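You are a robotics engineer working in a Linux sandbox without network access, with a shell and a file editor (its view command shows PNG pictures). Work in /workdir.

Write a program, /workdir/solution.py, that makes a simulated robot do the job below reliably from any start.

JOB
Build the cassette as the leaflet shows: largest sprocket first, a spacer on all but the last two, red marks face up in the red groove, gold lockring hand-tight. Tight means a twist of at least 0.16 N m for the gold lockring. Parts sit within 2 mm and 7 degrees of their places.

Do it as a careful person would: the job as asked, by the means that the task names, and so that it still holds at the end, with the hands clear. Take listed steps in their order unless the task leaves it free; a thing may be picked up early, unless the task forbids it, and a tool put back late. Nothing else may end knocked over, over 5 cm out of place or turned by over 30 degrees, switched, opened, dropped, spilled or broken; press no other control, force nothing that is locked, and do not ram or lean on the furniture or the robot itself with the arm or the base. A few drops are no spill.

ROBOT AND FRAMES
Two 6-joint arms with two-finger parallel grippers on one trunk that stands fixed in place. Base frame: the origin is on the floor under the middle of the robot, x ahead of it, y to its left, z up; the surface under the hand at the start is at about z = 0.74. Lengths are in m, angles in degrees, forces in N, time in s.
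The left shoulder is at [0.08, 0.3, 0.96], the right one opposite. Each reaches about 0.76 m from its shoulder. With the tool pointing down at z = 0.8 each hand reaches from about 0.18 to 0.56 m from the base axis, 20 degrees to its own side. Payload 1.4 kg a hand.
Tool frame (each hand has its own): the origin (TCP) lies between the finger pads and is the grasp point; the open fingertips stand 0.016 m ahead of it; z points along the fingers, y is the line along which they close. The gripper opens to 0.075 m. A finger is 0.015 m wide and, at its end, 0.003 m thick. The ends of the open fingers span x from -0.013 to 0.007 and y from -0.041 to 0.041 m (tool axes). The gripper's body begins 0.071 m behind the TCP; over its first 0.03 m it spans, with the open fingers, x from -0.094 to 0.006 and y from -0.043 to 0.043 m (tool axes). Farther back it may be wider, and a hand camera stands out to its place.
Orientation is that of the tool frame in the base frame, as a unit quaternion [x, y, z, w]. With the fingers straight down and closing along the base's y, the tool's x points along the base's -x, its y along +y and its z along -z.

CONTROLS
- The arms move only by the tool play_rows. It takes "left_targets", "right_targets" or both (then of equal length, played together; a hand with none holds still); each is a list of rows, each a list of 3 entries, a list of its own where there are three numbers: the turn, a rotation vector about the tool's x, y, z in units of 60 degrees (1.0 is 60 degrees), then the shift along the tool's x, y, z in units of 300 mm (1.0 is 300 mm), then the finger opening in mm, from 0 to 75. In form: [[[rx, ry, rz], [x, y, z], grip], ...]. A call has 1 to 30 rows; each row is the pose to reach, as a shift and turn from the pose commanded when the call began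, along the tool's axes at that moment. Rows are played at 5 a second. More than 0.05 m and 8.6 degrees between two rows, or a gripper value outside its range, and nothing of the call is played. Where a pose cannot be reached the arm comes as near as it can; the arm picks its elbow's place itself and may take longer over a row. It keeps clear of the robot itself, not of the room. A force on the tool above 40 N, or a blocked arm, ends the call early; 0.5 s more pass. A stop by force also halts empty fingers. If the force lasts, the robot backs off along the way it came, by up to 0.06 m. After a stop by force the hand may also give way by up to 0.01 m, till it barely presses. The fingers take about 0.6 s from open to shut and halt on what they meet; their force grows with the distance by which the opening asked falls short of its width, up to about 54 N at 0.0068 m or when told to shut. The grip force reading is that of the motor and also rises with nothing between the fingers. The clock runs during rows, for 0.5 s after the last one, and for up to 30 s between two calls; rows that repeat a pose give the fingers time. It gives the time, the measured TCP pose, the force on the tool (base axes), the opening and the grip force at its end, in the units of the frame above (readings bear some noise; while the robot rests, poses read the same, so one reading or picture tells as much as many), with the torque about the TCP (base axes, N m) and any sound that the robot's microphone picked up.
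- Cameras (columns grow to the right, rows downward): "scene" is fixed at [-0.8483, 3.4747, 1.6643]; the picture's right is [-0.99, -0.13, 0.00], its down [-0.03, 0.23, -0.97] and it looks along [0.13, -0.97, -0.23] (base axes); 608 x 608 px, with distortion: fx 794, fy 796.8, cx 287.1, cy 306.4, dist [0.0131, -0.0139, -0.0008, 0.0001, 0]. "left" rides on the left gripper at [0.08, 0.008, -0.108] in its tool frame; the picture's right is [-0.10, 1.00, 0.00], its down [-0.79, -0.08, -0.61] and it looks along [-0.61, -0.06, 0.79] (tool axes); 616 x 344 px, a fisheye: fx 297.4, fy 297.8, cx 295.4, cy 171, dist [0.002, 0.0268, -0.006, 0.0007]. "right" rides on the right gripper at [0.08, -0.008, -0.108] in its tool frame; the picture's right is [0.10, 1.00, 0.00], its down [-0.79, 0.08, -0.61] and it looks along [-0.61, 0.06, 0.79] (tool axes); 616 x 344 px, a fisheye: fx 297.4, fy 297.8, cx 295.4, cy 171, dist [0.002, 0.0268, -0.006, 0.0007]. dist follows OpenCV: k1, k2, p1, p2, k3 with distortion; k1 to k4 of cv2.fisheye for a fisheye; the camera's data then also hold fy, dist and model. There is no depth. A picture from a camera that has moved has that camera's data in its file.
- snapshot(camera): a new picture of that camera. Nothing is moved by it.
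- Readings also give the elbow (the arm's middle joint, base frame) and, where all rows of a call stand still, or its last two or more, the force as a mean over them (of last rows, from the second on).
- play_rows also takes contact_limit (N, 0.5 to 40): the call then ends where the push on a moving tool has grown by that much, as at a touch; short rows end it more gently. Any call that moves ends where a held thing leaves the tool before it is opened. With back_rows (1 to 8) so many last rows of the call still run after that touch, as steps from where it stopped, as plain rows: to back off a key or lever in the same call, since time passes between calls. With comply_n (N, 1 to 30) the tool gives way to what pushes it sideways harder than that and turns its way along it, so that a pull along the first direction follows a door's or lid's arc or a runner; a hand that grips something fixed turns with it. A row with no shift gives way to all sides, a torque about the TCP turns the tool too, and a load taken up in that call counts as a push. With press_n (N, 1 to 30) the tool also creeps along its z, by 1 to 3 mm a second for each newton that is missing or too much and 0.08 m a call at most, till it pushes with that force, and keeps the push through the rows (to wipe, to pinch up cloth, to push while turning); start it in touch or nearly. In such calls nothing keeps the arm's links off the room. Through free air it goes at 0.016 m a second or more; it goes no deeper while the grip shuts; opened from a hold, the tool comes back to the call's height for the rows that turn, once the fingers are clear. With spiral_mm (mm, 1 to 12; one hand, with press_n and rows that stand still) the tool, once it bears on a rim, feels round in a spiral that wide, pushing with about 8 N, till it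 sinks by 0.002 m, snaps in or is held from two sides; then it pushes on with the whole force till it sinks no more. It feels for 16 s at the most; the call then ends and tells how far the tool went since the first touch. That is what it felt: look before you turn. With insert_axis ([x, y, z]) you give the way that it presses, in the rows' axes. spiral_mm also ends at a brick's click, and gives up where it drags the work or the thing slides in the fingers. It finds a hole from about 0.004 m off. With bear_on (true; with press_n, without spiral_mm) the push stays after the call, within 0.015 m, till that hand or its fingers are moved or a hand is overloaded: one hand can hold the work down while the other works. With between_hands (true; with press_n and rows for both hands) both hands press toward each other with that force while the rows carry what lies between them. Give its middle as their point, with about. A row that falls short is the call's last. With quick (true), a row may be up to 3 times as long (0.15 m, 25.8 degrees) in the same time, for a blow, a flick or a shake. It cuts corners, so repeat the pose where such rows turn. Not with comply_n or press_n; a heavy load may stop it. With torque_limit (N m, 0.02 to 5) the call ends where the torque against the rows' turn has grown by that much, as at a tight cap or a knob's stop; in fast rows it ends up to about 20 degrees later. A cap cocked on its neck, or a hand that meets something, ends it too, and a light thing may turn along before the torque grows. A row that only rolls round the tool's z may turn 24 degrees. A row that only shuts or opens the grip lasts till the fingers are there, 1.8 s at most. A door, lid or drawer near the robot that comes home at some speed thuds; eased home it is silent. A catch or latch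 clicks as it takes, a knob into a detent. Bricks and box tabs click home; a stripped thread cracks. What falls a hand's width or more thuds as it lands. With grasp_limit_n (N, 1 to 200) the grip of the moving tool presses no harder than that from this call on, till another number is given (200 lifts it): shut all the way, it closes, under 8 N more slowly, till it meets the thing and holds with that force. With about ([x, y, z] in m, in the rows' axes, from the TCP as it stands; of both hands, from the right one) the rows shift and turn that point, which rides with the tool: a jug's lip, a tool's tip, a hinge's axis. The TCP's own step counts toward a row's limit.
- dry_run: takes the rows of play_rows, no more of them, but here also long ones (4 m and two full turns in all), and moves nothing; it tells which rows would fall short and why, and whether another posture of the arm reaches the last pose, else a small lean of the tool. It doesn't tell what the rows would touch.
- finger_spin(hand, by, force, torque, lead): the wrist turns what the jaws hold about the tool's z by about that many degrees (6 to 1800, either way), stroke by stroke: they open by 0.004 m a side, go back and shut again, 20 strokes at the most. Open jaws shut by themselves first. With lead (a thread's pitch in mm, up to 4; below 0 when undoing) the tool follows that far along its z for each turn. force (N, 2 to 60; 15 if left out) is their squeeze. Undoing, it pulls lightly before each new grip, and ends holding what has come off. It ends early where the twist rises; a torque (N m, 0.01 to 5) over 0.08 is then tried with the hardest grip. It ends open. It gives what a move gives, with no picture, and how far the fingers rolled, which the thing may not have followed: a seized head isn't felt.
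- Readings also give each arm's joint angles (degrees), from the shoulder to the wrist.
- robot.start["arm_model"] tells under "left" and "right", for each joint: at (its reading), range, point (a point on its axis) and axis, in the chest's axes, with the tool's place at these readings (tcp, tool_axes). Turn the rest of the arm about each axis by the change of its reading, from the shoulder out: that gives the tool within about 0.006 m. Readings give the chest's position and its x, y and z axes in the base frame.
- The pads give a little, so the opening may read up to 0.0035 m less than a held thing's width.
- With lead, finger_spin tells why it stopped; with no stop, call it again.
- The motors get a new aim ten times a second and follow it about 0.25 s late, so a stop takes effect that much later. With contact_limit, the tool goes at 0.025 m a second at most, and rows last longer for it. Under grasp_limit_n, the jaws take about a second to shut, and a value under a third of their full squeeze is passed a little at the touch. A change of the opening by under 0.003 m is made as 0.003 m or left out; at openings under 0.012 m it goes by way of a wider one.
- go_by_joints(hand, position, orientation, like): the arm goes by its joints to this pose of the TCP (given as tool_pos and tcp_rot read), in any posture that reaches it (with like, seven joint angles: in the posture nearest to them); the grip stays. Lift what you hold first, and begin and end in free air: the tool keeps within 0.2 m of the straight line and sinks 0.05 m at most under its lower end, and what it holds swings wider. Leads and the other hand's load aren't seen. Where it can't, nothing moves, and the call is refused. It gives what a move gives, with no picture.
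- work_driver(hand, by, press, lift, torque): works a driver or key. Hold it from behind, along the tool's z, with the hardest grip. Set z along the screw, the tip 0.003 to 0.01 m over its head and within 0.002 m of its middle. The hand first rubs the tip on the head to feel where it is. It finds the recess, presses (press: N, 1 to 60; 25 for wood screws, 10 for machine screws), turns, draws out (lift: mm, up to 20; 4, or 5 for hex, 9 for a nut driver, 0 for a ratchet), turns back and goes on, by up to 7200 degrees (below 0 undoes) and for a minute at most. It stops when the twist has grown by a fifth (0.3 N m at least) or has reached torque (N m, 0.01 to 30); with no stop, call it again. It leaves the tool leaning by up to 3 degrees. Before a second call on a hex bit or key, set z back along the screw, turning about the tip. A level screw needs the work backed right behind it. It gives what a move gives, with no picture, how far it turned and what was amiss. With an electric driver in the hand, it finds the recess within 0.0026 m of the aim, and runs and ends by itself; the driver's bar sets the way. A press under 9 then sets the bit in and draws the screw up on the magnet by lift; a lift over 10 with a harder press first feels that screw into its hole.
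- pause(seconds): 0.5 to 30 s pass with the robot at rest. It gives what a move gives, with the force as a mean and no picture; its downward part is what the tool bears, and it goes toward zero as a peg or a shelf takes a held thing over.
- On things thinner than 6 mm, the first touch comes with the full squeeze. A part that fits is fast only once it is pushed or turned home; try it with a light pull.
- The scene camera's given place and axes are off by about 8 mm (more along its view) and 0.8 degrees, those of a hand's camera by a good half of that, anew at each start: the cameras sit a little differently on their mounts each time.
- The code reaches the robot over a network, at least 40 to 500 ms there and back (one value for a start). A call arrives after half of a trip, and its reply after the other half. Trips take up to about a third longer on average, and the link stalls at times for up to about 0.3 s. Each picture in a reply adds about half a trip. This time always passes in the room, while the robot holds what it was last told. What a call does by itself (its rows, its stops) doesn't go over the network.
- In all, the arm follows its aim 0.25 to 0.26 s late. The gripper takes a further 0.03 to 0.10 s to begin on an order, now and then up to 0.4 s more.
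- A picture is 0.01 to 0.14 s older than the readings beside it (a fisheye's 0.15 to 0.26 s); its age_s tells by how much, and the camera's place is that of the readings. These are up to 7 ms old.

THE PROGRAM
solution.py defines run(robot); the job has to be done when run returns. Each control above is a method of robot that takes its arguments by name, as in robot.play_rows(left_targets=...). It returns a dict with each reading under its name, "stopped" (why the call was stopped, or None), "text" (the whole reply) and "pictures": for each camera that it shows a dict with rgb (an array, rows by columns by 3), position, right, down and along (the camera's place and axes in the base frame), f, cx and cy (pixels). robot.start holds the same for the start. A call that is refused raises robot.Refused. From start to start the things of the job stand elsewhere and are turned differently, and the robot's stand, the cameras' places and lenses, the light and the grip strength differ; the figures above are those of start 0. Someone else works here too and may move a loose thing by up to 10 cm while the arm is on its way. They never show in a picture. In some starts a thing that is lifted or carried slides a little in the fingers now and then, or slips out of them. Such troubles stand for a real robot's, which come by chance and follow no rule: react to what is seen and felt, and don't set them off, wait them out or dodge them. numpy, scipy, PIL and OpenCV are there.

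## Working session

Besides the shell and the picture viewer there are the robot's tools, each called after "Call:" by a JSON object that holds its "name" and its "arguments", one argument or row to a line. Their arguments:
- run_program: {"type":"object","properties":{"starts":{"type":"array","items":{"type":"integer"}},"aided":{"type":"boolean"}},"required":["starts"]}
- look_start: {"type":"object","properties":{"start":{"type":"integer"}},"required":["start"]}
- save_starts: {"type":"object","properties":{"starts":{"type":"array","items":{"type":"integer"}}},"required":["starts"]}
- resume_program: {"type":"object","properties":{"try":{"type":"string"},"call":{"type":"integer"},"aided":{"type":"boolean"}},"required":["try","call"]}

Start 0 reads:
time: 0.0
left_tool_pos: [0.3993, 0.3001, 0.8831]
left_tcp_rot: [0.003, 1.0, 0.004, 0.003]
left_contact_force: [-0.3, 0.1, -0.6]
left_ft_torque: [-0.03, 0.03, 0.0]
left_opening: 0.075
left_finger_force: 0.1
left_joint angles: [0.2, 27.0, 0.0, 93.2, 59.5, 90.5, -0.2]
left_elbow: [0.2, 0.299, 1.195]
right_tool_pos: [0.3987, -0.2996, 0.8834]
right_tcp_rot: [-0.003, 1.0, -0.004, 0.001]
right_contact_force: [-0.1, 0.2, -0.8]
right_ft_torque: [0.0, 0.01, 0.03]
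right_opening: 0.075
right_finger_force: 0.0
right_joint angles: [0.3, 27.1, 0.0, 93.1, 59.7, 90.4, -0.2]
right_elbow: [0.2001, -0.299, 1.195]
chest position: [0.0, 0.0, 0.9599]
chest axes: [[1.0, 0.0, 0.0], [0.0, 1.0, 0.0], [0.0, 0.0, 1.0]]
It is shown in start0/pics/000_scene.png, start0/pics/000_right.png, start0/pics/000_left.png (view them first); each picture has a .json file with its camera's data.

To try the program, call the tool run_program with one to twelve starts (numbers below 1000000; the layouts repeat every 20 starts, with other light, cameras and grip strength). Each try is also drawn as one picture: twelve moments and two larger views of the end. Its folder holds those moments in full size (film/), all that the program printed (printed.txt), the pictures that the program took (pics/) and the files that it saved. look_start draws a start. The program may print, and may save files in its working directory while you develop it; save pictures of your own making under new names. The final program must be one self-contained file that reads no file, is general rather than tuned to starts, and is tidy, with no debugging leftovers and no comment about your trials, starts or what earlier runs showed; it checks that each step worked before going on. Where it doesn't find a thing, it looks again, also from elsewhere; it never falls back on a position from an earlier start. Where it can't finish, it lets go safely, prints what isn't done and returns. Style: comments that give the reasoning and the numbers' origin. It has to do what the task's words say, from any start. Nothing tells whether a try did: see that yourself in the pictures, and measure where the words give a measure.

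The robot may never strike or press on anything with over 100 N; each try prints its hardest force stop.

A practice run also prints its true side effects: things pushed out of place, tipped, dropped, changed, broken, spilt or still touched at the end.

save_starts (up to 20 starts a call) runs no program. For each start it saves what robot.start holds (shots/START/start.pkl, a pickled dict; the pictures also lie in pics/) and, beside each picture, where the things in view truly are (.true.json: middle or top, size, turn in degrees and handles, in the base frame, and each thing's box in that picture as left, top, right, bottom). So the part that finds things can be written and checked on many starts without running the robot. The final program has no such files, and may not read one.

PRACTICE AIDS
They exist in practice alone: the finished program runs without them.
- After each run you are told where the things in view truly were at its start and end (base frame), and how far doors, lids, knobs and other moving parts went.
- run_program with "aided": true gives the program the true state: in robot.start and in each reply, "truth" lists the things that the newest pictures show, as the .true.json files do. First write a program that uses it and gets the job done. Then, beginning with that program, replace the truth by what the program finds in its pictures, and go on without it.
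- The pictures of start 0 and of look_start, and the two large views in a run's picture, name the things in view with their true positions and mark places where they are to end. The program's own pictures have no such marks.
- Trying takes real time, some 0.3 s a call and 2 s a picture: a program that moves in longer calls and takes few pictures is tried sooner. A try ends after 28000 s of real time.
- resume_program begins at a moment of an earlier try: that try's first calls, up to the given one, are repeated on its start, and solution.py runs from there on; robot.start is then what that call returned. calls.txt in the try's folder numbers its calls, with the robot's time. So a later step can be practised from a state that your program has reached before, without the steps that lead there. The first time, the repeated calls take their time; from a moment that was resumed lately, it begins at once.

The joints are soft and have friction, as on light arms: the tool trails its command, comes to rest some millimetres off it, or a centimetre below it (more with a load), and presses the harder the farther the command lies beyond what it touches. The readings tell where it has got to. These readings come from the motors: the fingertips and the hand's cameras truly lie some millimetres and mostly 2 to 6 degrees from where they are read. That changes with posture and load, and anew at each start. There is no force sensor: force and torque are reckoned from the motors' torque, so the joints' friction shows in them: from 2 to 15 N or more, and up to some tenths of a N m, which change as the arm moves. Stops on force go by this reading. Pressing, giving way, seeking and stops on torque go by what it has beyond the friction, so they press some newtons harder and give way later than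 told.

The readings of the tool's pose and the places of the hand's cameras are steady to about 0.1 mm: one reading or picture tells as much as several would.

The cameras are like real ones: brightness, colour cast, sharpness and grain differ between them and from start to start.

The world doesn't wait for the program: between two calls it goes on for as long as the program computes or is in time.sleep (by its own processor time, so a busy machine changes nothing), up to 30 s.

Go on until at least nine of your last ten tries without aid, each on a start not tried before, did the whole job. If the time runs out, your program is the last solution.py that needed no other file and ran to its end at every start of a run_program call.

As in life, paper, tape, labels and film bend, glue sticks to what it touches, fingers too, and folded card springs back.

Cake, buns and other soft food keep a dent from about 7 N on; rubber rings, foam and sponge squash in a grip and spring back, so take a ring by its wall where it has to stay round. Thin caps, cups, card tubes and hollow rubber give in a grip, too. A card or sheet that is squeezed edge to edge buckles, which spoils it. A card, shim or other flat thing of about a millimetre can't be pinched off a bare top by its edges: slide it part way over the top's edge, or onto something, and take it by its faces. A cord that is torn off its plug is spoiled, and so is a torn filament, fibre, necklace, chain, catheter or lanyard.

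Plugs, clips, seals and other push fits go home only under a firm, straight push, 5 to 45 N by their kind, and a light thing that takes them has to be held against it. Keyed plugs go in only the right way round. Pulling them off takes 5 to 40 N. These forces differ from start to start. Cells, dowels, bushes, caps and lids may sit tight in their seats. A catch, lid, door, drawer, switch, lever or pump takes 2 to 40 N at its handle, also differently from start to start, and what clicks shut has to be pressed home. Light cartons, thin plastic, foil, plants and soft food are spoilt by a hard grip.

```bash
cd /workdir; ls -laR . | head -50; cat start0/pics/*.json; nproc; free -g; python3 -c "import cv2, numpy, scipy; print(cv2.__version__, numpy.__version__, scipy.__version__)"; pip list 2>/dev/null
```

```text
.:
total 16
drwxr-xr-x  4 agent agent 4096 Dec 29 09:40 .
drwxr-xr-x 22 root  root  4096 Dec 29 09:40 ..
drwxr-xr-x  2 agent agent 4096 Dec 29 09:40 pics
drwxr-xr-x  3 agent agent 4096 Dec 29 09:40 start0

./pics:
total 8
drwxr-xr-x 2 agent agent 4096 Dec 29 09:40 .
drwxr-xr-x 4 agent agent 4096 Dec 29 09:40 ..

./start0:
total 12
drwxr-xr-x 3 agent agent 4096 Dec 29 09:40 .
drwxr-xr-x 4 agent agent 4096 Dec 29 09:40 ..
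drwxr-xr-x 2 agent agent 4096 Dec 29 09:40 pics

./start0/pics:
total 1304
drwxr-xr-x 2 agent agent   4096 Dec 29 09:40 .
drwxr-xr-x 3 agent agent   4096 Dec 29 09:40 ..
-rw-r--r-- 1 agent agent    273 Jan  1  1970 000_left.json
-rw-r--r-- 1 agent agent 347016 Jan  1  1970 000_left.png
-rw-r--r-- 1 agent agent    272 Jan  1  1970 000_right.json
-rw-r--r-- 1 agent agent 357952 Jan  1  1970 000_right.png
-rw-r--r-- 1 agent agent    277 Jan  1  1970 000_scene.json
-rw-r--r-- 1 agent agent 602251 Jan  1  1970 000_scene.png
{"position": [0.3194, 0.3084, 0.9902], "right": [0.1048, 0.9945, 0.0077], "down": [0.7828, -0.0872, 0.6161], "along": [0.6133, -0.0586, -0.7877], "f": 297.4, "cx": 295.4, "cy": 171.0, "fy": 297.8, "dist": [0.002, 0.0268, -0.006, 0.0007], "model": "fisheye", "age_s": 0.233}{"position": [0.3193, -0.3074, 0.9923], "right": [-0.1052, 0.9944, -0.0076], "down": [0.7851, 0.0877, 0.6131], "along": [0.6103, 0.0585, -0.79], "f": 297.4, "cx": 295.4, "cy": 171.0, "fy": 297.8, "dist": [0.002, 0.0268, -0.006, 0.0007], "model": "fisheye", "age_s": 0.233}{"position": [-0.8483, 3.4747, 1.6643], "right": [-0.9913, -0.1314, 0.0], "down": [-0.03, 0.2266, -0.9735], "along": [0.1279, -0.9651, -0.2286], "f": 794.0, "cx": 287.1, "cy": 306.4, "fy": 796.8, "dist": [0.0131, -0.0139, -0.0008, 0.0001, 0], "model": "radial", "age_s": 0.038}2
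               total        used        free      shared  buff/cache   available
Mem:               3           0           3           0           0           3
Swap:              0           0           0
4.12.0 2.3.5 1.16.1
```

View /workdir/start0/pics/000_scene.png

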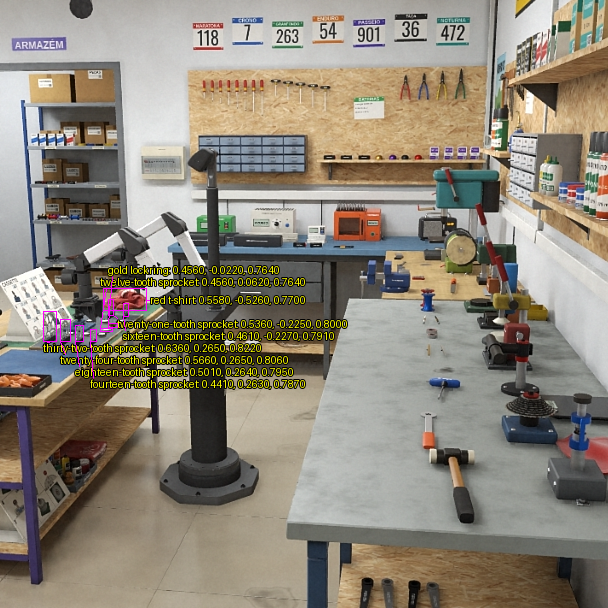

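View /workdir/start0/pics/000_right.png

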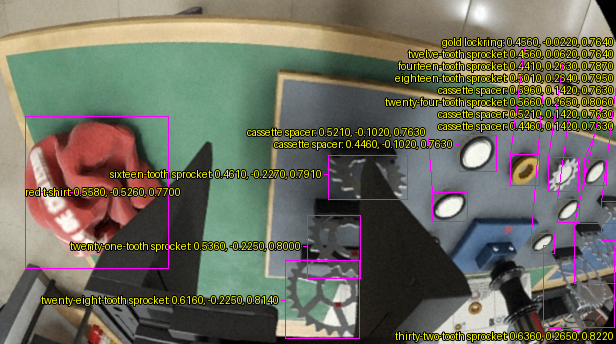

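View /workdir/start0/pics/000_left.png

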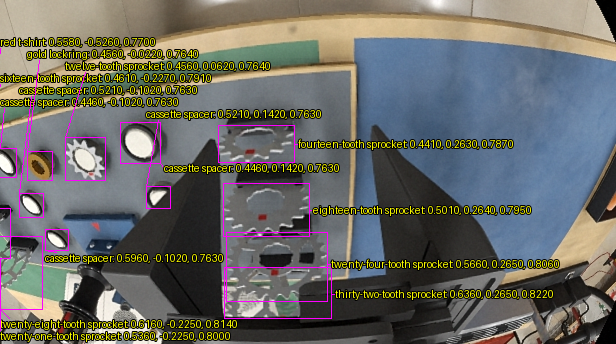

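Call:
{"name": "save_starts", "arguments": {
  "starts": [0,1,2,3,4,5,6,7,8,9,10,11,12,13,14,15,16,17,18,19]
}}

```text
shots/0: start.pkl, pics/000_scene.true.json, pics/000_right.true.json, pics/000_left.true.json
shots/1: start.pkl, pics/000_scene.true.json, pics/000_right.true.json, pics/000_left.true.json
shots/2: start.pkl, pics/000_scene.true.json, pics/000_right.true.json, pics/000_left.true.json
shots/3: start.pkl, pics/000_scene.true.json, pics/000_right.true.json, pics/000_left.true.json
shots/4: start.pkl, pics/000_scene.true.json, pics/000_right.true.json, pics/000_left.true.json
shots/5: start.pkl, pics/000_scene.true.json, pics/000_right.true.json, pics/000_left.true.json
shots/6: start.pkl, pics/000_scene.true.json, pics/000_right.true.json, pics/000_left.true.json
shots/7: start.pkl, pics/000_scene.true.json, pics/000_right.true.json, pics/000_left.true.json
shots/8: start.pkl, pics/000_scene.true.json, pics/000_right.true.json, pics/000_left.true.json
shots/9: start.pkl, pics/000_scene.true.json, pics/000_right.true.json, pics/000_left.true.json
shots/10: start.pkl, pics/000_scene.true.json, pics/000_right.true.json, pics/000_left.true.json
shots/11: start.pkl, pics/000_scene.true.json, pics/000_right.true.json, pics/000_left.true.json
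shots/12: start.pkl, pics/000_scene.true.json, pics/000_right.true.json, pics/000_left.true.json
shots/13: start.pkl, pics/000_scene.true.json, pics/000_right.true.json, pics/000_left.true.json
shots/14: start.pkl, pics/000_scene.true.json, pics/000_right.true.json, pics/000_left.true.json
shots/15: start.pkl, pics/000_scene.true.json, pics/000_right.true.json, pics/000_left.true.json
shots/16: start.pkl, pics/000_scene.true.json, pics/000_right.true.json, pics/000_left.true.json
shots/17: start.pkl, pics/000_scene.true.json, pics/000_right.true.json, pics/000_left.true.json
shots/18: start.pkl, pics/000_scene.true.json, pics/000_right.true.json, pics/000_left.true.json
shots/19: start.pkl, pics/000_scene.true.json, pics/000_right.true.json, pics/000_left.true.json
```

Call:
{"name": "look_start", "arguments": {
  "start": 1
}}

```text
time: 0.0
left_tool_pos: [0.3992, 0.2976, 0.8834]
left_tcp_rot: [0.003, 1.0, -0.003, 0.004]
left_contact_force: [-0.4, 0.0, -0.2]
left_ft_torque: [0.02, 0.0, 0.0]
left_opening: 0.0751
left_finger_force: 0.1
left_joint angles: [0.2, 27.0, 0.0, 93.2, 59.5, 89.7, -0.1]
left_elbow: [0.2001, 0.299, 1.1952]
right_tool_pos: [0.3921, -0.2997, 0.884]
right_tcp_rot: [-0.003, 1.0, -0.003, -0.013]
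right_contact_force: [0.5, -0.5, -0.2]
right_ft_torque: [0.01, -0.02, -0.02]
right_opening: 0.0751
right_finger_force: 0.1
right_joint angles: [0.2, 27.1, 0.0, 93.2, 61.1, 90.3, -0.1]
right_elbow: [0.2002, -0.3, 1.1953]
chest position: [-0.0002, -0.0001, 0.96]
chest axes: [[1.0, 0.0, 0.0], [0.0, 1.0, 0.0], [0.0, 0.0, 1.0]]
pictures: runs/002_start1/pics/000_scene.png, runs/002_start1/pics/000_right.png, runs/002_start1/pics/000_left.png
```

```bash
cd /workdir; ls shots/0 shots/0/pics; cat shots/0/pics/000_right.true.json; echo; cat shots/0/pics/000_left.true.json; echo;  cat shots/0/pics/000_scene.true.json; python3 -c "
import pickle
d=pickle.load(open('shots/0/start.pkl','rb'))
for k,v in d.items():
    if k=='pictures':
        for c,p in v.items():
            print(c,{kk:(vv if kk!='rgb' else vv.shape) for kk,vv in p.items()})
    else: print(k,':',v)
"
```

```text
shots/0:
pics
start.pkl

shots/0/pics:
000_left.json
000_left.png
000_left.true.json
000_right.json
000_right.png
000_right.true.json
000_scene.json
000_scene.png
000_scene.true.json
{"time_s": 0.0, "things": [{"name": "thirty-two-tooth sprocket", "centre": [0.636, 0.265, 0.822], "size": [0.135, 0.131, 0.002], "yaw": -90.0, "tilt": 90, "foot_top_z": [0.756, 0.887], "box": [543, 245, 614, 327]}, {"name": "cassette spacer", "centre": [0.446, 0.142, 0.763], "size": [0.043, 0.043, 0.003], "yaw": -90.0, "tilt": 0, "foot_top_z": [0.762, 0.765], "box": [584, 159, 606, 185]}, {"name": "twenty-eight-tooth sprocket", "centre": [0.616, -0.225, 0.814], "size": [0.118, 0.115, 0.002], "yaw": -90.0, "tilt": 90, "foot_top_z": [0.756, 0.871], "box": [285, 260, 359, 338]}, {"name": "cassette spacer", "centre": [0.521, 0.142, 0.763], "size": [0.043, 0.043, 0.003], "yaw": -90.0, "tilt": 0, "foot_top_z": [0.762, 0.765], "box":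 [557, 199, 579, 222]}, {"name": "twenty-four-tooth sprocket", "centre": [0.566, 0.265, 0.806], "size": [0.102, 0.1, 0.002], "yaw": -90.0, "tilt": 90, "foot_top_z": [0.756, 0.856], "box": [574, 223, 626, 283]}, {"name": "cassette spacer", "centre": [0.596, 0.142, 0.763], "size": [0.043, 0.043, 0.003], "yaw": -90.0, "tilt": 0, "foot_top_z": [0.762, 0.765], "box": [531, 233, 554, 253]}, {"name": "twenty-one-tooth sprocket", "centre": [0.536, -0.225, 0.8], "size": [0.09, 0.088, 0.002], "yaw": -90.0, "tilt": 90, "foot_top_z": [0.756, 0.844], "box": [307, 215, 360, 278]}, {"name": "cassette spacer", "centre": [0.446, -0.102, 0.763], "size": [0.043, 0.043, 0.003], "yaw": -90.0, "tilt": 0, "foot_top_z": [0.762, 0.765], "box": [459, 135, 496, 171]}, {"name": "eighteen-tooth sprocket", "centre": [0.501, 0.264, 0.795], "size": [0.076, 0.078, 0.002], "yaw": -90.0, "tilt": 90, "foot_top_z": [0.755, 0.835], "box": [601, 201, 638, 240]}, {"name": "cassette spacer", "centre": [0.521, -0.102, 0.763], "size": [0.043, 0.043, 0.003], "yaw": -90.0, "tilt": 0, "foot_top_z": [0.762, 0.765], "box": [432, 192, 467, 221]}, {"name": "sixteen-tooth sprocket", "centre": [0.461, -0.227, 0.791], "size": [0.068, 0.07, 0.002], "yaw": -90.0, "tilt": 90, "foot_top_z": [0.754, 0.827], "box": [328, 155, 407, 199]}, {"name": "cassette spacer", "centre": [0.596, -0.102, 0.763], "size": [0.043, 0.043, 0.003], "yaw": -90.0, "tilt": 0, "foot_top_z": [0.762, 0.765]}, {"name": "fourteen-tooth sprocket", "centre": [0.441, 0.263, 0.787], "size": [0.061, 0.061, 0.002], "yaw": -90.0, "tilt": 90, "foot_top_z": [0.754, 0.819], "box": [623, 175, 645, 198]}, {"name": "twelve-tooth sprocket", "centre": [0.456, 0.062, 0.764], "size": [0.053, 0.053, 0.005], "yaw": -90.0, "tilt": 0, "foot_top_z": [0.762, 0.767], "box": [548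, 157, 578, 191]}, {"name": "gold lockring", "centre": [0.456, -0.022, 0.764], "size": [0.039, 0.039, 0.012], "yaw": -90.0, "tilt": 0, "foot_top_z": [0.758, 0.769], "box": [510, 154, 539, 185]}, {"name": "red t-shirt", "centre": [0.558, -0.526, 0.77], "corners": [[0.658, -0.455, 0.75], [0.452, -0.466, 0.761], [0.521, -0.615, 0.742], [0.671, -0.549, 0.747]], "top_z": 0.838, "own_corners": [[0.651, -0.453, 0.743], [0.514, -0.489, 0.742], [0.518, -0.509, 0.754], [0.641, -0.537, 0.741]], "lies_open": 0.19, "neck": [0.498, -0.561, 0.745], "box": [25, 116, 168, 268]}]}
{"time_s": 0.0, "things": [{"name": "thirty-two-tooth sprocket", "centre": [0.636, 0.265, 0.822], "size": [0.135, 0.131, 0.002], "yaw": -90.0, "tilt": 90, "foot_top_z": [0.756, 0.887], "box": [224, 267, 331, 318]}, {"name": "cassette spacer", "centre": [0.446, 0.142, 0.763], "size": [0.043, 0.043, 0.003], "yaw": -90.0, "tilt": 0, "foot_top_z": [0.762, 0.765], "box": [120, 122, 160, 163]}, {"name": "twenty-eight-tooth sprocket", "centre": [0.616, -0.225, 0.814], "size": [0.118, 0.115, 0.002], "yaw": -90.0, "tilt": 90, "foot_top_z": [0.756, 0.871], "box": [-23, 236, 42, 309]}, {"name": "cassette spacer", "centre": [0.521, 0.142, 0.763], "size": [0.043, 0.043, 0.003], "yaw": -90.0, "tilt": 0, "foot_top_z": [0.762, 0.765], "box": [146, 186, 170, 208]}, {"name": "twenty-four-tooth sprocket", "centre": [0.566, 0.265, 0.806], "size": [0.102, 0.1, 0.002], "yaw": -90.0, "tilt": 90, "foot_top_z": [0.756, 0.856], "box": [226, 232, 327, 301]}, {"name": "cassette spacer", "centre": [0.596, 0.142, 0.763], "size": [0.043, 0.043, 0.003], "yaw": -90.0, "tilt": 0, "foot_top_z": [0.762, 0.765]}, {"name": "twenty-one-tooth sprocket", "centre": [0.536, -0.225, 0.8], "size": [0.09, 0.088, 0.002], "yaw": -90.0, "tilt": 90, "foot_top_z":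 [0.756, 0.844], "box": [-38, 208, 10, 258]}, {"name": "cassette spacer", "centre": [0.446, -0.102, 0.763], "size": [0.043, 0.043, 0.003], "yaw": -90.0, "tilt": 0, "foot_top_z": [0.762, 0.765], "box": [-7, 148, 16, 177]}, {"name": "eighteen-tooth sprocket", "centre": [0.501, 0.264, 0.795], "size": [0.076, 0.078, 0.002], "yaw": -90.0, "tilt": 90, "foot_top_z": [0.755, 0.835], "box": [223, 183, 309, 236]}, {"name": "cassette spacer", "centre": [0.521, -0.102, 0.763], "size": [0.043, 0.043, 0.003], "yaw": -90.0, "tilt": 0, "foot_top_z": [0.762, 0.765], "box": [19, 193, 43, 217]}, {"name": "sixteen-tooth sprocket", "centre": [0.461, -0.227, 0.791], "size": [0.068, 0.07, 0.002], "yaw": -90.0, "tilt": 90, "foot_top_z": [0.754, 0.827], "box": [-54, 177, -21, 207]}, {"name": "cassette spacer", "centre": [0.596, -0.102, 0.763], "size": [0.043, 0.043, 0.003], "yaw": -90.0, "tilt": 0, "foot_top_z": [0.762, 0.765], "box": [45, 229, 68, 250]}, {"name": "fourteen-tooth sprocket", "centre": [0.441, 0.263, 0.787], "size": [0.061, 0.061, 0.002], "yaw": -90.0, "tilt": 90, "foot_top_z": [0.754, 0.819], "box": [218, 125, 294, 162]}, {"name": "twelve-tooth sprocket", "centre": [0.456, 0.062, 0.764], "size": [0.053, 0.053, 0.005], "yaw": -90.0, "tilt": 0, "foot_top_z": [0.762, 0.767], "box": [65, 137, 105, 180]}, {"name": "gold lockring", "centre": [0.456, -0.022, 0.764], "size": [0.039, 0.039, 0.012], "yaw": -90.0, "tilt": 0, "foot_top_z": [0.758, 0.769], "box": [27, 151, 52, 180]}, {"name": "red t-shirt", "centre": [0.558, -0.526, 0.77], "corners": [[0.658, -0.455, 0.75], [0.452, -0.466, 0.761], [0.521, -0.615, 0.742], [0.671, -0.549, 0.747]], "top_z": 0.838, "own_corners": [[0.651, -0.453, 0.743], [0.514, -0.489, 0.742], [0.518, -0.509, 0.754], [0.641, -0.537, 0.741]], "lies_open": 0.19, "neck":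 [0.498, -0.561, 0.745], "box": [-54, 191, -12, 259]}]}
{"time_s": 0.0, "things": [{"name": "thirty-two-tooth sprocket", "centre": [0.636, 0.265, 0.822], "size": [0.135, 0.131, 0.002], "yaw": -90.0, "tilt": 90, "foot_top_z": [0.756, 0.887], "box": [43, 311, 56, 341]}, {"name": "cassette spacer", "centre": [0.446, 0.142, 0.763], "size": [0.043, 0.043, 0.003], "yaw": -90.0, "tilt": 0, "foot_top_z": [0.762, 0.765]}, {"name": "twenty-eight-tooth sprocket", "centre": [0.616, -0.225, 0.814], "size": [0.118, 0.115, 0.002], "yaw": -90.0, "tilt": 90, "foot_top_z": [0.756, 0.871]}, {"name": "cassette spacer", "centre": [0.521, 0.142, 0.763], "size": [0.043, 0.043, 0.003], "yaw": -90.0, "tilt": 0, "foot_top_z": [0.762, 0.765]}, {"name": "twenty-four-tooth sprocket", "centre": [0.566, 0.265, 0.806], "size": [0.102, 0.1, 0.002], "yaw": -90.0, "tilt": 90, "foot_top_z": [0.756, 0.856], "box": [60, 319, 70, 341]}, {"name": "cassette spacer", "centre": [0.596, 0.142, 0.763], "size": [0.043, 0.043, 0.003], "yaw": -90.0, "tilt": 0, "foot_top_z": [0.762, 0.765]}, {"name": "twenty-one-tooth sprocket", "centre": [0.536, -0.225, 0.8], "size": [0.09, 0.088, 0.002], "yaw": -90.0, "tilt": 90, "foot_top_z": [0.756, 0.844], "box": [108, 299, 113, 315]}, {"name": "cassette spacer", "centre": [0.446, -0.102, 0.763], "size": [0.043, 0.043, 0.003], "yaw": -90.0, "tilt": 0, "foot_top_z": [0.762, 0.765]}, {"name": "eighteen-tooth sprocket", "centre": [0.501, 0.264, 0.795], "size": [0.076, 0.078, 0.002], "yaw": -90.0, "tilt": 90, "foot_top_z": [0.755, 0.835], "box": [75, 325, 83, 341]}, {"name": "cassette spacer", "centre": [0.521, -0.102, 0.763], "size": [0.043, 0.043, 0.003], "yaw": -90.0, "tilt": 0, "foot_top_z": [0.762, 0.765]}, {"name": "sixteen-tooth sprocket", "centre": [0.461, -0.227, 0.791], "size":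 [0.068, 0.07, 0.002], "yaw": -90.0, "tilt": 90, "foot_top_z": [0.754, 0.827], "box": [123, 303, 128, 316]}, {"name": "cassette spacer", "centre": [0.596, -0.102, 0.763], "size": [0.043, 0.043, 0.003], "yaw": -90.0, "tilt": 0, "foot_top_z": [0.762, 0.765]}, {"name": "fourteen-tooth sprocket", "centre": [0.441, 0.263, 0.787], "size": [0.061, 0.061, 0.002], "yaw": -90.0, "tilt": 90, "foot_top_z": [0.754, 0.819], "box": [90, 329, 96, 341]}, {"name": "twelve-tooth sprocket", "centre": [0.456, 0.062, 0.764], "size": [0.053, 0.053, 0.005], "yaw": -90.0, "tilt": 0, "foot_top_z": [0.762, 0.767], "box": [100, 328, 112, 331]}, {"name": "gold lockring", "centre": [0.456, -0.022, 0.764], "size": [0.039, 0.039, 0.012], "yaw": -90.0, "tilt": 0, "foot_top_z": [0.758, 0.769], "box": [108, 323, 117, 327]}, {"name": "red t-shirt", "centre": [0.558, -0.526, 0.77], "corners": [[0.658, -0.455, 0.75], [0.452, -0.466, 0.761], [0.521, -0.615, 0.742], [0.671, -0.549, 0.747]], "top_z": 0.838, "own_corners": [[0.651, -0.453, 0.743], [0.514, -0.489, 0.742], [0.518, -0.509, 0.754], [0.641, -0.537, 0.741]], "lies_open": 0.19, "neck": [0.498, -0.561, 0.745], "box": [103, 288, 146, 310]}]}stopped : None
text : time: 0.0
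left_tool_pos: [0.3993, 0.3001, 0.8831]
left_tcp_rot: [0.003, 1.0, 0.004, 0.003]
left_contact_force: [-0.3, 0.1, -0.6]
left_ft_torque: [-0.03, 0.03, 0.0]
left_opening: 0.075
left_finger_force: 0.1
left_joint angles: [0.2, 27.0, 0.0, 93.2, 59.5, 90.5, -0.2]
left_elbow: [0.2, 0.299, 1.195]
right_tool_pos: [0.3987, -0.2996, 0.8834]
right_tcp_rot: [-0.003, 1.0, -0.004, 0.001]
right_contact_force: [-0.1, 0.2, -0.8]
right_ft_torque: [0.0, 0.01, 0.03]
right_opening: 0.075
right_finger_force: 0.0
right_joint angles: [0.3, 27.1, 0.0, 93.1, 59.7, 90.4, -0.2]
right_elbow: [0.2001, -0.299, 1.195]
chest position: [0.0, 0.0, 0.9599]
chest axes: [[1.0, 0.0, 0.0], [0.0, 1.0, 0.0], [0.0, 0.0, 1.0]]
time : 0.0
left_tool_pos : [0.3993, 0.3001, 0.8831]
left_tcp_rot : [0.003, 1.0, 0.004, 0.003]
left_contact_force : [-0.3, 0.1, -0.6]
left_ft_torque : [-0.03, 0.03, 0.0]
left_opening : 0.075
left_finger_force : 0.1
left_joint angles : [0.2, 27.0, 0.0, 93.2, 59.5, 90.5, -0.2]
left_elbow : [0.2, 0.299, 1.195]
right_tool_pos : [0.3987, -0.2996, 0.8834]
right_tcp_rot : [-0.003, 1.0, -0.004, 0.001]
right_contact_force : [-0.1, 0.2, -0.8]
right_ft_torque : [0.0, 0.01, 0.03]
right_opening : 0.075
right_finger_force : 0.0
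right_joint angles : [0.3, 27.1, 0.0, 93.1, 59.7, 90.4, -0.2]
right_elbow : [0.2001, -0.299, 1.195]
chest position : [0.0, 0.0, 0.9599]
chest axes : [[1.0, 0.0, 0.0], [0.0, 1.0, 0.0], [0.0, 0.0, 1.0]]
scene {'position': array([-0.8483,  3.4747,  1.6643]), 'right': array([-0.9913, -0.1314,  0.    ]), 'down': array([-0.03  ,  0.2266, -0.9735]), 'along': array([ 0.1279, -0.9651, -0.2286]), 'f': 794.0, 'cx': 287.1, 'cy': 306.4, 'fy': 796.8, 'dist': array([ 0.0131, -0.0139, -0.0008,  0.0001,  0.    ]), 'model': 'radial', 'age_s': 0.038, 'rgb': (608, 608, 3)}
right {'position': array([ 0.3193, -0.3074,  0.9923]), 'right': array([-0.1052,  0.9944, -0.0076]), 'down': array([0.7851, 0.0877, 0.6131]), 'along': array([ 0.6103,  0.0585, -0.79  ]), 'f': 297.4, 'cx': 295.4, 'cy': 171.0, 'fy': 297.8, 'dist': array([ 0.002 ,  0.0268, -0.006 ,  0.0007]), 'model': 'fisheye', 'age_s': 0.233, 'rgb': (344, 616, 3)}
left {'position': array([0.3194, 0.3084, 0.9902]), 'right': array([0.1048, 0.9945, 0.0077]), 'down': array([ 0.7828, -0.0872,  0.6161]), 'along': array([ 0.6133, -0.0586, -0.7877]), 'f': 297.4, 'cx': 295.4, 'cy': 171.0, 'fy': 297.8, 'dist': array([ 0.002 ,  0.0268, -0.006 ,  0.0007]), 'model': 'fisheye', 'age_s': 0.233, 'rgb': (344, 616, 3)}
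arm_model : {'left': {'at': [0.23, 27.02, 0.0, 93.18, 59.48, 90.47, -0.18], 'range': [[-148.0, 173.0], [-88.0, 118.0], [0.0, 0.0], [2.0, 175.0], [-88.0, 88.0], [2.0, 178.0], [-118.0, 118.0]], 'point': [[0.06, 0.3, -0.0409], [0.08, 0.2999, 0.0], [0.08, 0.2999, 0.0], [0.1999, 0.2994, 0.2352], [0.4419, 0.2984, 0.1638], [0.4818, 0.2983, 0.09], [0.4425, 0.2987, 0.0545]], 'axis': [[0.0, 0.0, -1.0], [0.0041, 1.0, 0.0], [0.0, 0.0, 0.0], [0.0041, 1.0, 0.0], [0.0041, 1.0, 0.0], [1.0, -0.0041, 0.0055], [-0.0055, -0.0081, 1.0]], 'slides': [False, False, False, False, False, False, False], 'tcp': [0.3992, 0.3001, -0.0767], 'tool_axes': [[-1.0, 0.0072, -0.0055], [0.0072, 0.9999, 0.0081], [0.0055, 0.0081, -1.0]]}, 'right': {'at': [0.25, 27.11, 0.0, 93.08, 59.71, 90.35, -0.19], 'range': [[-148.0, 173.0], [-88.0, 118.0], [0.0, 0.0], [2.0, 175.0], [-88.0, 88.0], [2.0, 178.0], [-118.0, 118.0]], 'point': [[0.06, -0.3, -0.0409], [0.08, -0.2999, 0.0], [0.08, -0.2999, 0.0], [0.2003, -0.2994, 0.235], [0.4422, -0.2983, 0.1637], [0.4819, -0.2981, 0.0897], [0.4425, -0.2985, 0.0544]], 'axis': [[0.0, 0.0, 1.0], [-0.0044, 1.0, 0.0], [0.0, 0.0, 0.0], [-0.0044, 1.0, 0.0], [-0.0044, 1.0, 0.0], [-1.0, -0.0044, -0.0019], [0.0019, -0.0061, -1.0]], 'slides': [False, False, False, False, False, False, False], 'tcp': [0.3987, -0.2997, -0.0767], 'tool_axes': [[-1.0, -0.0077, -0.0018], [-0.0077, 1.0, -0.0061], [0.0019, -0.0061, -1.0]]}}
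```

```bash
cd /workdir; mkdir -p dev view; cat > dev/montage.py <<'E'
import sys,cv2,numpy as np
def montage(files,out,cols=2,scale=1.0,labels=True):
    ims=[]
    for f in files:
        im=cv2.imread(f) if isinstance(f,str) else f
        if scale!=1: im=cv2.resize(im,None,fx=scale,fy=scale,interpolation=cv2.INTER_CUBIC if scale>1 else cv2.INTER_AREA)
        if labels and isinstance(f,str): cv2.putText(im,'/'.join(f.split('/')[-3::2]),(3,12),0,0.4,(0,255,255),1)
        ims.append(im)
    h=max(i.shape[0] for i in ims);w=max(i.shape[1] for i in ims)
    rows=(len(ims)+cols-1)//cols
    M=np.zeros((rows*h,cols*w,3),np.uint8)
    for k,i in enumerate(ims):
        M[k//cols*h:k//cols*h+i.shape[0],k%cols*w:k%cols*w+i.shape[1]]=i
    cv2.imwrite(out,M)
if __name__=='__main__':
    montage(sys.argv[4:],sys.argv[1],int(sys.argv[2]),float(sys.argv[3]))
E
python3 dev/montage.py view/a.png 2 1 $(for s in 0 1 2 3 4; do echo shots/$s/pics/000_right.png shots/$s/pics/000_left.png; done)
cat > dev/lay.py <<'E'
import json
for s in range(20):
    T={}
    for c in ['scene','left','right']:
        for t in json.load(open(f'shots/{s}/pics/000_{c}.true.json'))['things']:
            T[(t['name'],tuple(t['centre']))]=t
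    print('--',s)
    out=[]
    for k in sorted(T):
        t=T[k]
        out.append(f"{t['name'].replace('-tooth sprocket','').replace('cassette spacer','sp')} {t['centre']} y{t.get('yaw')} t{t.get('tilt')}")
    print('; '.join(out))
E
python3 dev/lay.py
```

```text
-- 0
sp [0.446, -0.102, 0.763] y-90.0 t0; sp [0.446, 0.142, 0.763] y-90.0 t0; sp [0.521, -0.102, 0.763] y-90.0 t0; sp [0.521, 0.142, 0.763] y-90.0 t0; sp [0.596, -0.102, 0.763] y-90.0 t0; sp [0.596, 0.142, 0.763] y-90.0 t0; eighteen [0.501, 0.264, 0.795] y-90.0 t90; fourteen [0.441, 0.263, 0.787] y-90.0 t90; gold lockring [0.456, -0.022, 0.764] y-90.0 t0; red t-shirt [0.558, -0.526, 0.77] yNone tNone; sixteen [0.461, -0.227, 0.791] y-90.0 t90; thirty-two [0.636, 0.265, 0.822] y-90.0 t90; twelve [0.456, 0.062, 0.764] y-90.0 t0; twenty-eight [0.616, -0.225, 0.814] y-90.0 t90; twenty-four [0.566, 0.265, 0.806] y-90.0 t90; twenty-one [0.536, -0.225, 0.8] y-90.0 t90
-- 1
sp [0.346, -0.102, 0.763] y-90.0 t0; sp [0.346, 0.142, 0.763] y-90.0 t0; sp [0.421, -0.102, 0.763] y-90.0 t0; sp [0.421, 0.142, 0.763] y-90.0 t0; sp [0.496, -0.102, 0.763] y-90.0 t0; sp [0.496, 0.142, 0.763] y-90.0 t0; eighteen [0.401, 0.264, 0.795] y-90.0 t90; fourteen [0.341, 0.263, 0.787] y-90.0 t90; gold lockring [0.356, -0.022, 0.764] y-90.0 t0; red t-shirt [0.458, -0.526, 0.77] yNone tNone; sixteen [0.361, -0.227, 0.791] y-90.0 t90; thirty-two [0.536, 0.265, 0.822] y-90.0 t90; twelve [0.356, 0.062, 0.764] y-90.0 t0; twenty-eight [0.516, -0.225, 0.814] y-90.0 t90; twenty-four [0.466, 0.265, 0.806] y-90.0 t90; twenty-one [0.436, -0.225, 0.8] y-90.0 t90
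-- 2
sp [0.396, -0.152, 0.763] y-90.0 t0; sp [0.396, 0.092, 0.763] y-90.0 t0; sp [0.471, -0.152, 0.763] y-90.0 t0; sp [0.471, 0.092, 0.763] y-90.0 t0; sp [0.546, -0.152, 0.763] y-90.0 t0; sp [0.546, 0.092, 0.763] y-90.0 t0; eighteen [0.451, 0.214, 0.795] y-90.0 t90; fourteen [0.391, 0.213, 0.787] y-90.0 t90; gold lockring [0.406, -0.072, 0.764] y-90.0 t0; red t-shirt [0.508, -0.576, 0.77] yNone tNone; sixteen [0.411, -0.277, 0.791] y-90.0 t90; thirty-two [0.586, 0.215, 0.822] y-90.0 t90; twelve [0.406, 0.012, 0.764] y-90.0 t0; twenty-eight [0.566, -0.275, 0.814] y-90.0 t90; twenty-four [0.516, 0.215, 0.806] y-90.0 t90; twenty-one [0.486, -0.275, 0.8] y-90.0 t90
-- 3
sp [0.346, -0.152, 0.763] y-90.0 t0; sp [0.346, 0.092, 0.763] y-90.0 t0; sp [0.421, -0.152, 0.763] y-90.0 t0; sp [0.421, 0.092, 0.763] y-90.0 t0; sp [0.496, -0.152, 0.763] y-90.0 t0; sp [0.496, 0.092, 0.763] y-90.0 t0; eighteen [0.401, 0.214, 0.795] y-90.0 t90; fourteen [0.341, 0.213, 0.787] y-90.0 t90; gold lockring [0.356, -0.072, 0.764] y-90.0 t0; hub stand [0.501, -0.03, 0.835] y-90.0 t0; sixteen [0.361, -0.277, 0.791] y-90.0 t90; thirty-two [0.536, 0.215, 0.822] y-90.0 t90; twelve [0.356, 0.012, 0.764] y-90.0 t0; twenty-eight [0.516, -0.275, 0.814] y-90.0 t90; twenty-four [0.466, 0.215, 0.806] y-90.0 t90; twenty-one [0.436, -0.275, 0.8] y-90.0 t90
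-- 4
sp [0.446, -0.102, 0.763] y-90.0 t0; sp [0.446, 0.142, 0.763] y-90.0 t0; sp [0.521, -0.102, 0.763] y-90.0 t0; sp [0.521, 0.142, 0.763] y-90.0 t0; sp [0.596, -0.102, 0.763] y-90.0 t0; sp [0.596, 0.142, 0.763] y-90.0 t0; eighteen [0.501, 0.264, 0.795] y-90.0 t90; fourteen [0.441, 0.263, 0.787] y-90.0 t90; gold lockring [0.456, -0.022, 0.764] y-90.0 t0; red t-shirt [0.558, -0.526, 0.77] yNone tNone; sixteen [0.461, -0.227, 0.791] y-90.0 t90; thirty-two [0.636, 0.265, 0.822] y-90.0 t90; twelve [0.456, 0.062, 0.764] y-90.0 t0; twenty-eight [0.616, -0.225, 0.814] y-90.0 t90; twenty-four [0.566, 0.265, 0.806] y-90.0 t90; twenty-one [0.536, -0.225, 0.8] y-90.0 t90
-- 5
sp [0.346, -0.102, 0.763] y-90.0 t0; sp [0.346, 0.142, 0.763] y-90.0 t0; sp [0.421, -0.102, 0.763] y-90.0 t0; sp [0.421, 0.142, 0.763] y-90.0 t0; sp [0.496, -0.102, 0.763] y-90.0 t0; sp [0.496, 0.142, 0.763] y-90.0 t0; eighteen [0.401, 0.264, 0.795] y-90.0 t90; fourteen [0.341, 0.263, 0.787] y-90.0 t90; gold lockring [0.356, -0.022, 0.764] y-90.0 t0; red t-shirt [0.458, -0.526, 0.77] yNone tNone; sixteen [0.361, -0.227, 0.791] y-90.0 t90; thirty-two [0.536, 0.265, 0.822] y-90.0 t90; twelve [0.356, 0.062, 0.764] y-90.0 t0; twenty-eight [0.516, -0.225, 0.814] y-90.0 t90; twenty-four [0.466, 0.265, 0.806] y-90.0 t90; twenty-one [0.436, -0.225, 0.8] y-90.0 t90
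-- 6
sp [0.396, -0.152, 0.763] y-90.0 t0; sp [0.396, 0.092, 0.763] y-90.0 t0; sp [0.471, -0.152, 0.763] y-90.0 t0; sp [0.471, 0.092, 0.763] y-90.0 t0; sp [0.546, -0.152, 0.763] y-90.0 t0; sp [0.546, 0.092, 0.763] y-90.0 t0; eighteen [0.451, 0.214, 0.795] y-90.0 t90; fourteen [0.391, 0.213, 0.787] y-90.0 t90; gold lockring [0.406, -0.072, 0.764] y-90.0 t0; red t-shirt [0.508, -0.576, 0.77] yNone tNone; sixteen [0.411, -0.277, 0.791] y-90.0 t90; thirty-two [0.586, 0.215, 0.822] y-90.0 t90; twelve [0.406, 0.012, 0.764] y-90.0 t0; twenty-eight [0.566, -0.275, 0.814] y-90.0 t90; twenty-four [0.516, 0.215, 0.806] y-90.0 t90; twenty-one [0.486, -0.275, 0.8] y-90.0 t90
-- 7
sp [0.346, -0.152, 0.763] y-90.0 t0; sp [0.346, 0.092, 0.763] y-90.0 t0; sp [0.421, -0.152, 0.763] y-90.0 t0; sp [0.421, 0.092, 0.763] y-90.0 t0; sp [0.496, -0.152, 0.763] y-90.0 t0; sp [0.496, 0.092, 0.763] y-90.0 t0; eighteen [0.401, 0.214, 0.795] y-90.0 t90; fourteen [0.341, 0.213, 0.787] y-90.0 t90; gold lockring [0.356, -0.072, 0.764] y-90.0 t0; red t-shirt [0.458, -0.576, 0.77] yNone tNone; sixteen [0.361, -0.277, 0.791] y-90.0 t90; thirty-two [0.536, 0.215, 0.822] y-90.0 t90; twelve [0.356, 0.012, 0.764] y-90.0 t0; twenty-eight [0.516, -0.275, 0.814] y-90.0 t90; twenty-four [0.466, 0.215, 0.806] y-90.0 t90; twenty-one [0.436, -0.275, 0.8] y-90.0 t90
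-- 8
sp [0.346, -0.102, 0.763] y-90.0 t0; sp [0.346, 0.142, 0.763] y-90.0 t0; sp [0.421, -0.102, 0.763] y-90.0 t0; sp [0.421, 0.142, 0.763] y-90.0 t0; sp [0.496, -0.102, 0.763] y-90.0 t0; sp [0.496, 0.142, 0.763] y-90.0 t0; eighteen [0.401, 0.264, 0.795] y-90.0 t90; fourteen [0.341, 0.263, 0.787] y-90.0 t90; gold lockring [0.356, -0.022, 0.764] y-90.0 t0; red t-shirt [0.458, -0.526, 0.77] yNone tNone; sixteen [0.361, -0.227, 0.791] y-90.0 t90; thirty-two [0.536, 0.265, 0.822] y-90.0 t90; twelve [0.356, 0.062, 0.764] y-90.0 t0; twenty-eight [0.516, -0.225, 0.814] y-90.0 t90; twenty-four [0.466, 0.265, 0.806] y-90.0 t90; twenty-one [0.436, -0.225, 0.8] y-90.0 t90
-- 9
sp [0.396, -0.152, 0.763] y-90.0 t0; sp [0.396, 0.092, 0.763] y-90.0 t0; sp [0.471, -0.152, 0.763] y-90.0 t0; sp [0.471, 0.092, 0.763] y-90.0 t0; sp [0.546, -0.152, 0.763] y-90.0 t0; sp [0.546, 0.092, 0.763] y-90.0 t0; eighteen [0.451, 0.214, 0.795] y-90.0 t90; fourteen [0.391, 0.213, 0.787] y-90.0 t90; gold lockring [0.406, -0.072, 0.764] y-90.0 t0; red t-shirt [0.508, -0.576, 0.77] yNone tNone; sixteen [0.411, -0.277, 0.791] y-90.0 t90; thirty-two [0.586, 0.215, 0.822] y-90.0 t90; twelve [0.406, 0.012, 0.764] y-90.0 t0; twenty-eight [0.566, -0.275, 0.814] y-90.0 t90; twenty-four [0.516, 0.215, 0.806] y-90.0 t90; twenty-one [0.486, -0.275, 0.8] y-90.0 t90
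-- 10
sp [0.346, -0.152, 0.763] y-90.0 t0; sp [0.346, 0.092, 0.763] y-90.0 t0; sp [0.421, -0.152, 0.763] y-90.0 t0; sp [0.421, 0.092, 0.763] y-90.0 t0; sp [0.496, -0.152, 0.763] y-90.0 t0; sp [0.496, 0.092, 0.763] y-90.0 t0; eighteen [0.401, 0.214, 0.795] y-90.0 t90; fourteen [0.341, 0.213, 0.787] y-90.0 t90; gold lockring [0.356, -0.072, 0.764] y-90.0 t0; red t-shirt [0.458, -0.576, 0.77] yNone tNone; sixteen [0.361, -0.277, 0.791] y-90.0 t90; thirty-two [0.536, 0.215, 0.822] y-90.0 t90; twelve [0.356, 0.012, 0.764] y-90.0 t0; twenty-eight [0.516, -0.275, 0.814] y-90.0 t90; twenty-four [0.466, 0.215, 0.806] y-90.0 t90; twenty-one [0.436, -0.275, 0.8] y-90.0 t90
-- 11
sp [0.396, -0.152, 0.763] y-90.0 t0; sp [0.396, 0.092, 0.763] y-90.0 t0; sp [0.471, -0.152, 0.763] y-90.0 t0; sp [0.471, 0.092, 0.763] y-90.0 t0; sp [0.546, -0.152, 0.763] y-90.0 t0; sp [0.546, 0.092, 0.763] y-90.0 t0; eighteen [0.451, 0.214, 0.795] y-90.0 t90; fourteen [0.391, 0.213, 0.787] y-90.0 t90; gold lockring [0.406, -0.072, 0.764] y-90.0 t0; red t-shirt [0.508, -0.576, 0.77] yNone tNone; sixteen [0.411, -0.277, 0.791] y-90.0 t90; thirty-two [0.586, 0.215, 0.822] y-90.0 t90; twelve [0.406, 0.012, 0.764] y-90.0 t0; twenty-eight [0.566, -0.275, 0.814] y-90.0 t90; twenty-four [0.516, 0.215, 0.806] y-90.0 t90; twenty-one [0.486, -0.275, 0.8] y-90.0 t90
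-- 12
sp [0.346, -0.152, 0.763] y-90.0 t0; sp [0.346, 0.092, 0.763] y-90.0 t0; sp [0.421, -0.152, 0.763] y-90.0 t0; sp [0.421, 0.092, 0.763] y-90.0 t0; sp [0.496, -0.152, 0.763] y-90.0 t0; sp [0.496, 0.092, 0.763] y-90.0 t0; eighteen [0.401, 0.214, 0.795] y-90.0 t90; fourteen [0.341, 0.213, 0.787] y-90.0 t90; gold lockring [0.356, -0.072, 0.764] y-90.0 t0; hub stand [0.501, -0.03, 0.835] y-90.0 t0; sixteen [0.361, -0.277, 0.791] y-90.0 t90; thirty-two [0.536, 0.215, 0.822] y-90.0 t90; twelve [0.356, 0.012, 0.764] y-90.0 t0; twenty-eight [0.516, -0.275, 0.814] y-90.0 t90; twenty-four [0.466, 0.215, 0.806] y-90.0 t90; twenty-one [0.436, -0.275, 0.8] y-90.0 t90
-- 13
sp [0.346, -0.152, 0.763] y-90.0 t0; sp [0.346, 0.092, 0.763] y-90.0 t0; sp [0.421, -0.152, 0.763] y-90.0 t0; sp [0.421, 0.092, 0.763] y-90.0 t0; sp [0.496, -0.152, 0.763] y-90.0 t0; sp [0.496, 0.092, 0.763] y-90.0 t0; eighteen [0.401, 0.214, 0.795] y-90.0 t90; fourteen [0.341, 0.213, 0.787] y-90.0 t90; gold lockring [0.356, -0.072, 0.764] y-90.0 t0; red t-shirt [0.458, -0.576, 0.77] yNone tNone; sixteen [0.361, -0.277, 0.791] y-90.0 t90; thirty-two [0.536, 0.215, 0.822] y-90.0 t90; twelve [0.356, 0.012, 0.764] y-90.0 t0; twenty-eight [0.516, -0.275, 0.814] y-90.0 t90; twenty-four [0.466, 0.215, 0.806] y-90.0 t90; twenty-one [0.436, -0.275, 0.8] y-90.0 t90
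-- 14
sp [0.346, -0.152, 0.763] y-90.0 t0; sp [0.346, 0.092, 0.763] y-90.0 t0; sp [0.421, -0.152, 0.763] y-90.0 t0; sp [0.421, 0.092, 0.763] y-90.0 t0; sp [0.496, -0.152, 0.763] y-90.0 t0; sp [0.496, 0.092, 0.763] y-90.0 t0; eighteen [0.401, 0.214, 0.795] y-90.0 t90; fourteen [0.341, 0.213, 0.787] y-90.0 t90; gold lockring [0.356, -0.072, 0.764] y-90.0 t0; hub stand [0.501, -0.03, 0.835] y-90.0 t0; sixteen [0.361, -0.277, 0.791] y-90.0 t90; thirty-two [0.536, 0.215, 0.822] y-90.0 t90; twelve [0.356, 0.012, 0.764] y-90.0 t0; twenty-eight [0.516, -0.275, 0.814] y-90.0 t90; twenty-four [0.466, 0.215, 0.806] y-90.0 t90; twenty-one [0.436, -0.275, 0.8] y-90.0 t90
-- 15
sp [0.346, -0.152, 0.763] y-90.0 t0; sp [0.346, 0.092, 0.763] y-90.0 t0; sp [0.421, -0.152, 0.763] y-90.0 t0; sp [0.421, 0.092, 0.763] y-90.0 t0; sp [0.496, -0.152, 0.763] y-90.0 t0; sp [0.496, 0.092, 0.763] y-90.0 t0; eighteen [0.401, 0.214, 0.795] y-90.0 t90; fourteen [0.341, 0.213, 0.787] y-90.0 t90; gold lockring [0.356, -0.072, 0.764] y-90.0 t0; hub stand [0.501, -0.03, 0.835] y-90.0 t0; sixteen [0.361, -0.277, 0.791] y-90.0 t90; thirty-two [0.536, 0.215, 0.822] y-90.0 t90; twelve [0.356, 0.012, 0.764] y-90.0 t0; twenty-eight [0.516, -0.275, 0.814] y-90.0 t90; twenty-four [0.466, 0.215, 0.806] y-90.0 t90; twenty-one [0.436, -0.275, 0.8] y-90.0 t90
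-- 16
sp [0.346, -0.152, 0.763] y-90.0 t0; sp [0.346, 0.092, 0.763] y-90.0 t0; sp [0.421, -0.152, 0.763] y-90.0 t0; sp [0.421, 0.092, 0.763] y-90.0 t0; sp [0.496, -0.152, 0.763] y-90.0 t0; sp [0.496, 0.092, 0.763] y-90.0 t0; eighteen [0.401, 0.214, 0.795] y-90.0 t90; fourteen [0.341, 0.213, 0.787] y-90.0 t90; gold lockring [0.356, -0.072, 0.764] y-90.0 t0; red t-shirt [0.458, -0.576, 0.77] yNone tNone; sixteen [0.361, -0.277, 0.791] y-90.0 t90; thirty-two [0.536, 0.215, 0.822] y-90.0 t90; twelve [0.356, 0.012, 0.764] y-90.0 t0; twenty-eight [0.516, -0.275, 0.814] y-90.0 t90; twenty-four [0.466, 0.215, 0.806] y-90.0 t90; twenty-one [0.436, -0.275, 0.8] y-90.0 t90
-- 17
sp [0.346, -0.152, 0.763] y-90.0 t0; sp [0.346, 0.092, 0.763] y-90.0 t0; sp [0.421, -0.152, 0.763] y-90.0 t0; sp [0.421, 0.092, 0.763] y-90.0 t0; sp [0.496, -0.152, 0.763] y-90.0 t0; sp [0.496, 0.092, 0.763] y-90.0 t0; eighteen [0.401, 0.214, 0.795] y-90.0 t90; fourteen [0.341, 0.213, 0.787] y-90.0 t90; gold lockring [0.356, -0.072, 0.764] y-90.0 t0; hub stand [0.501, -0.03, 0.835] y-90.0 t0; sixteen [0.361, -0.277, 0.791] y-90.0 t90; thirty-two [0.536, 0.215, 0.822] y-90.0 t90; twelve [0.356, 0.012, 0.764] y-90.0 t0; twenty-eight [0.516, -0.275, 0.814] y-90.0 t90; twenty-four [0.466, 0.215, 0.806] y-90.0 t90; twenty-one [0.436, -0.275, 0.8] y-90.0 t90
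-- 18
sp [0.346, -0.152, 0.763] y-90.0 t0; sp [0.346, 0.092, 0.763] y-90.0 t0; sp [0.421, -0.152, 0.763] y-90.0 t0; sp [0.421, 0.092, 0.763] y-90.0 t0; sp [0.496, -0.152, 0.763] y-90.0 t0; sp [0.496, 0.092, 0.763] y-90.0 t0; eighteen [0.401, 0.214, 0.795] y-90.0 t90; fourteen [0.341, 0.213, 0.787] y-90.0 t90; gold lockring [0.356, -0.072, 0.764] y-90.0 t0; red t-shirt [0.458, -0.576, 0.77] yNone tNone; sixteen [0.361, -0.277, 0.791] y-90.0 t90; thirty-two [0.536, 0.215, 0.822] y-90.0 t90; twelve [0.356, 0.012, 0.764] y-90.0 t0; twenty-eight [0.516, -0.275, 0.814] y-90.0 t90; twenty-four [0.466, 0.215, 0.806] y-90.0 t90; twenty-one [0.436, -0.275, 0.8] y-90.0 t90
-- 19
sp [0.346, -0.152, 0.763] y-90.0 t0; sp [0.346, 0.092, 0.763] y-90.0 t0; sp [0.421, -0.152, 0.763] y-90.0 t0; sp [0.421, 0.092, 0.763] y-90.0 t0; sp [0.496, -0.152, 0.763] y-90.0 t0; sp [0.496, 0.092, 0.763] y-90.0 t0; eighteen [0.401, 0.214, 0.795] y-90.0 t90; fourteen [0.341, 0.213, 0.787] y-90.0 t90; gold lockring [0.356, -0.072, 0.764] y-90.0 t0; red t-shirt [0.458, -0.576, 0.77] yNone tNone; sixteen [0.361, -0.277, 0.791] y-90.0 t90; thirty-two [0.536, 0.215, 0.822] y-90.0 t90; twelve [0.356, 0.012, 0.764] y-90.0 t0; twenty-eight [0.516, -0.275, 0.814] y-90.0 t90; twenty-four [0.466, 0.215, 0.806] y-90.0 t90; twenty-one [0.436, -0.275, 0.8] y-90.0 t90
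```

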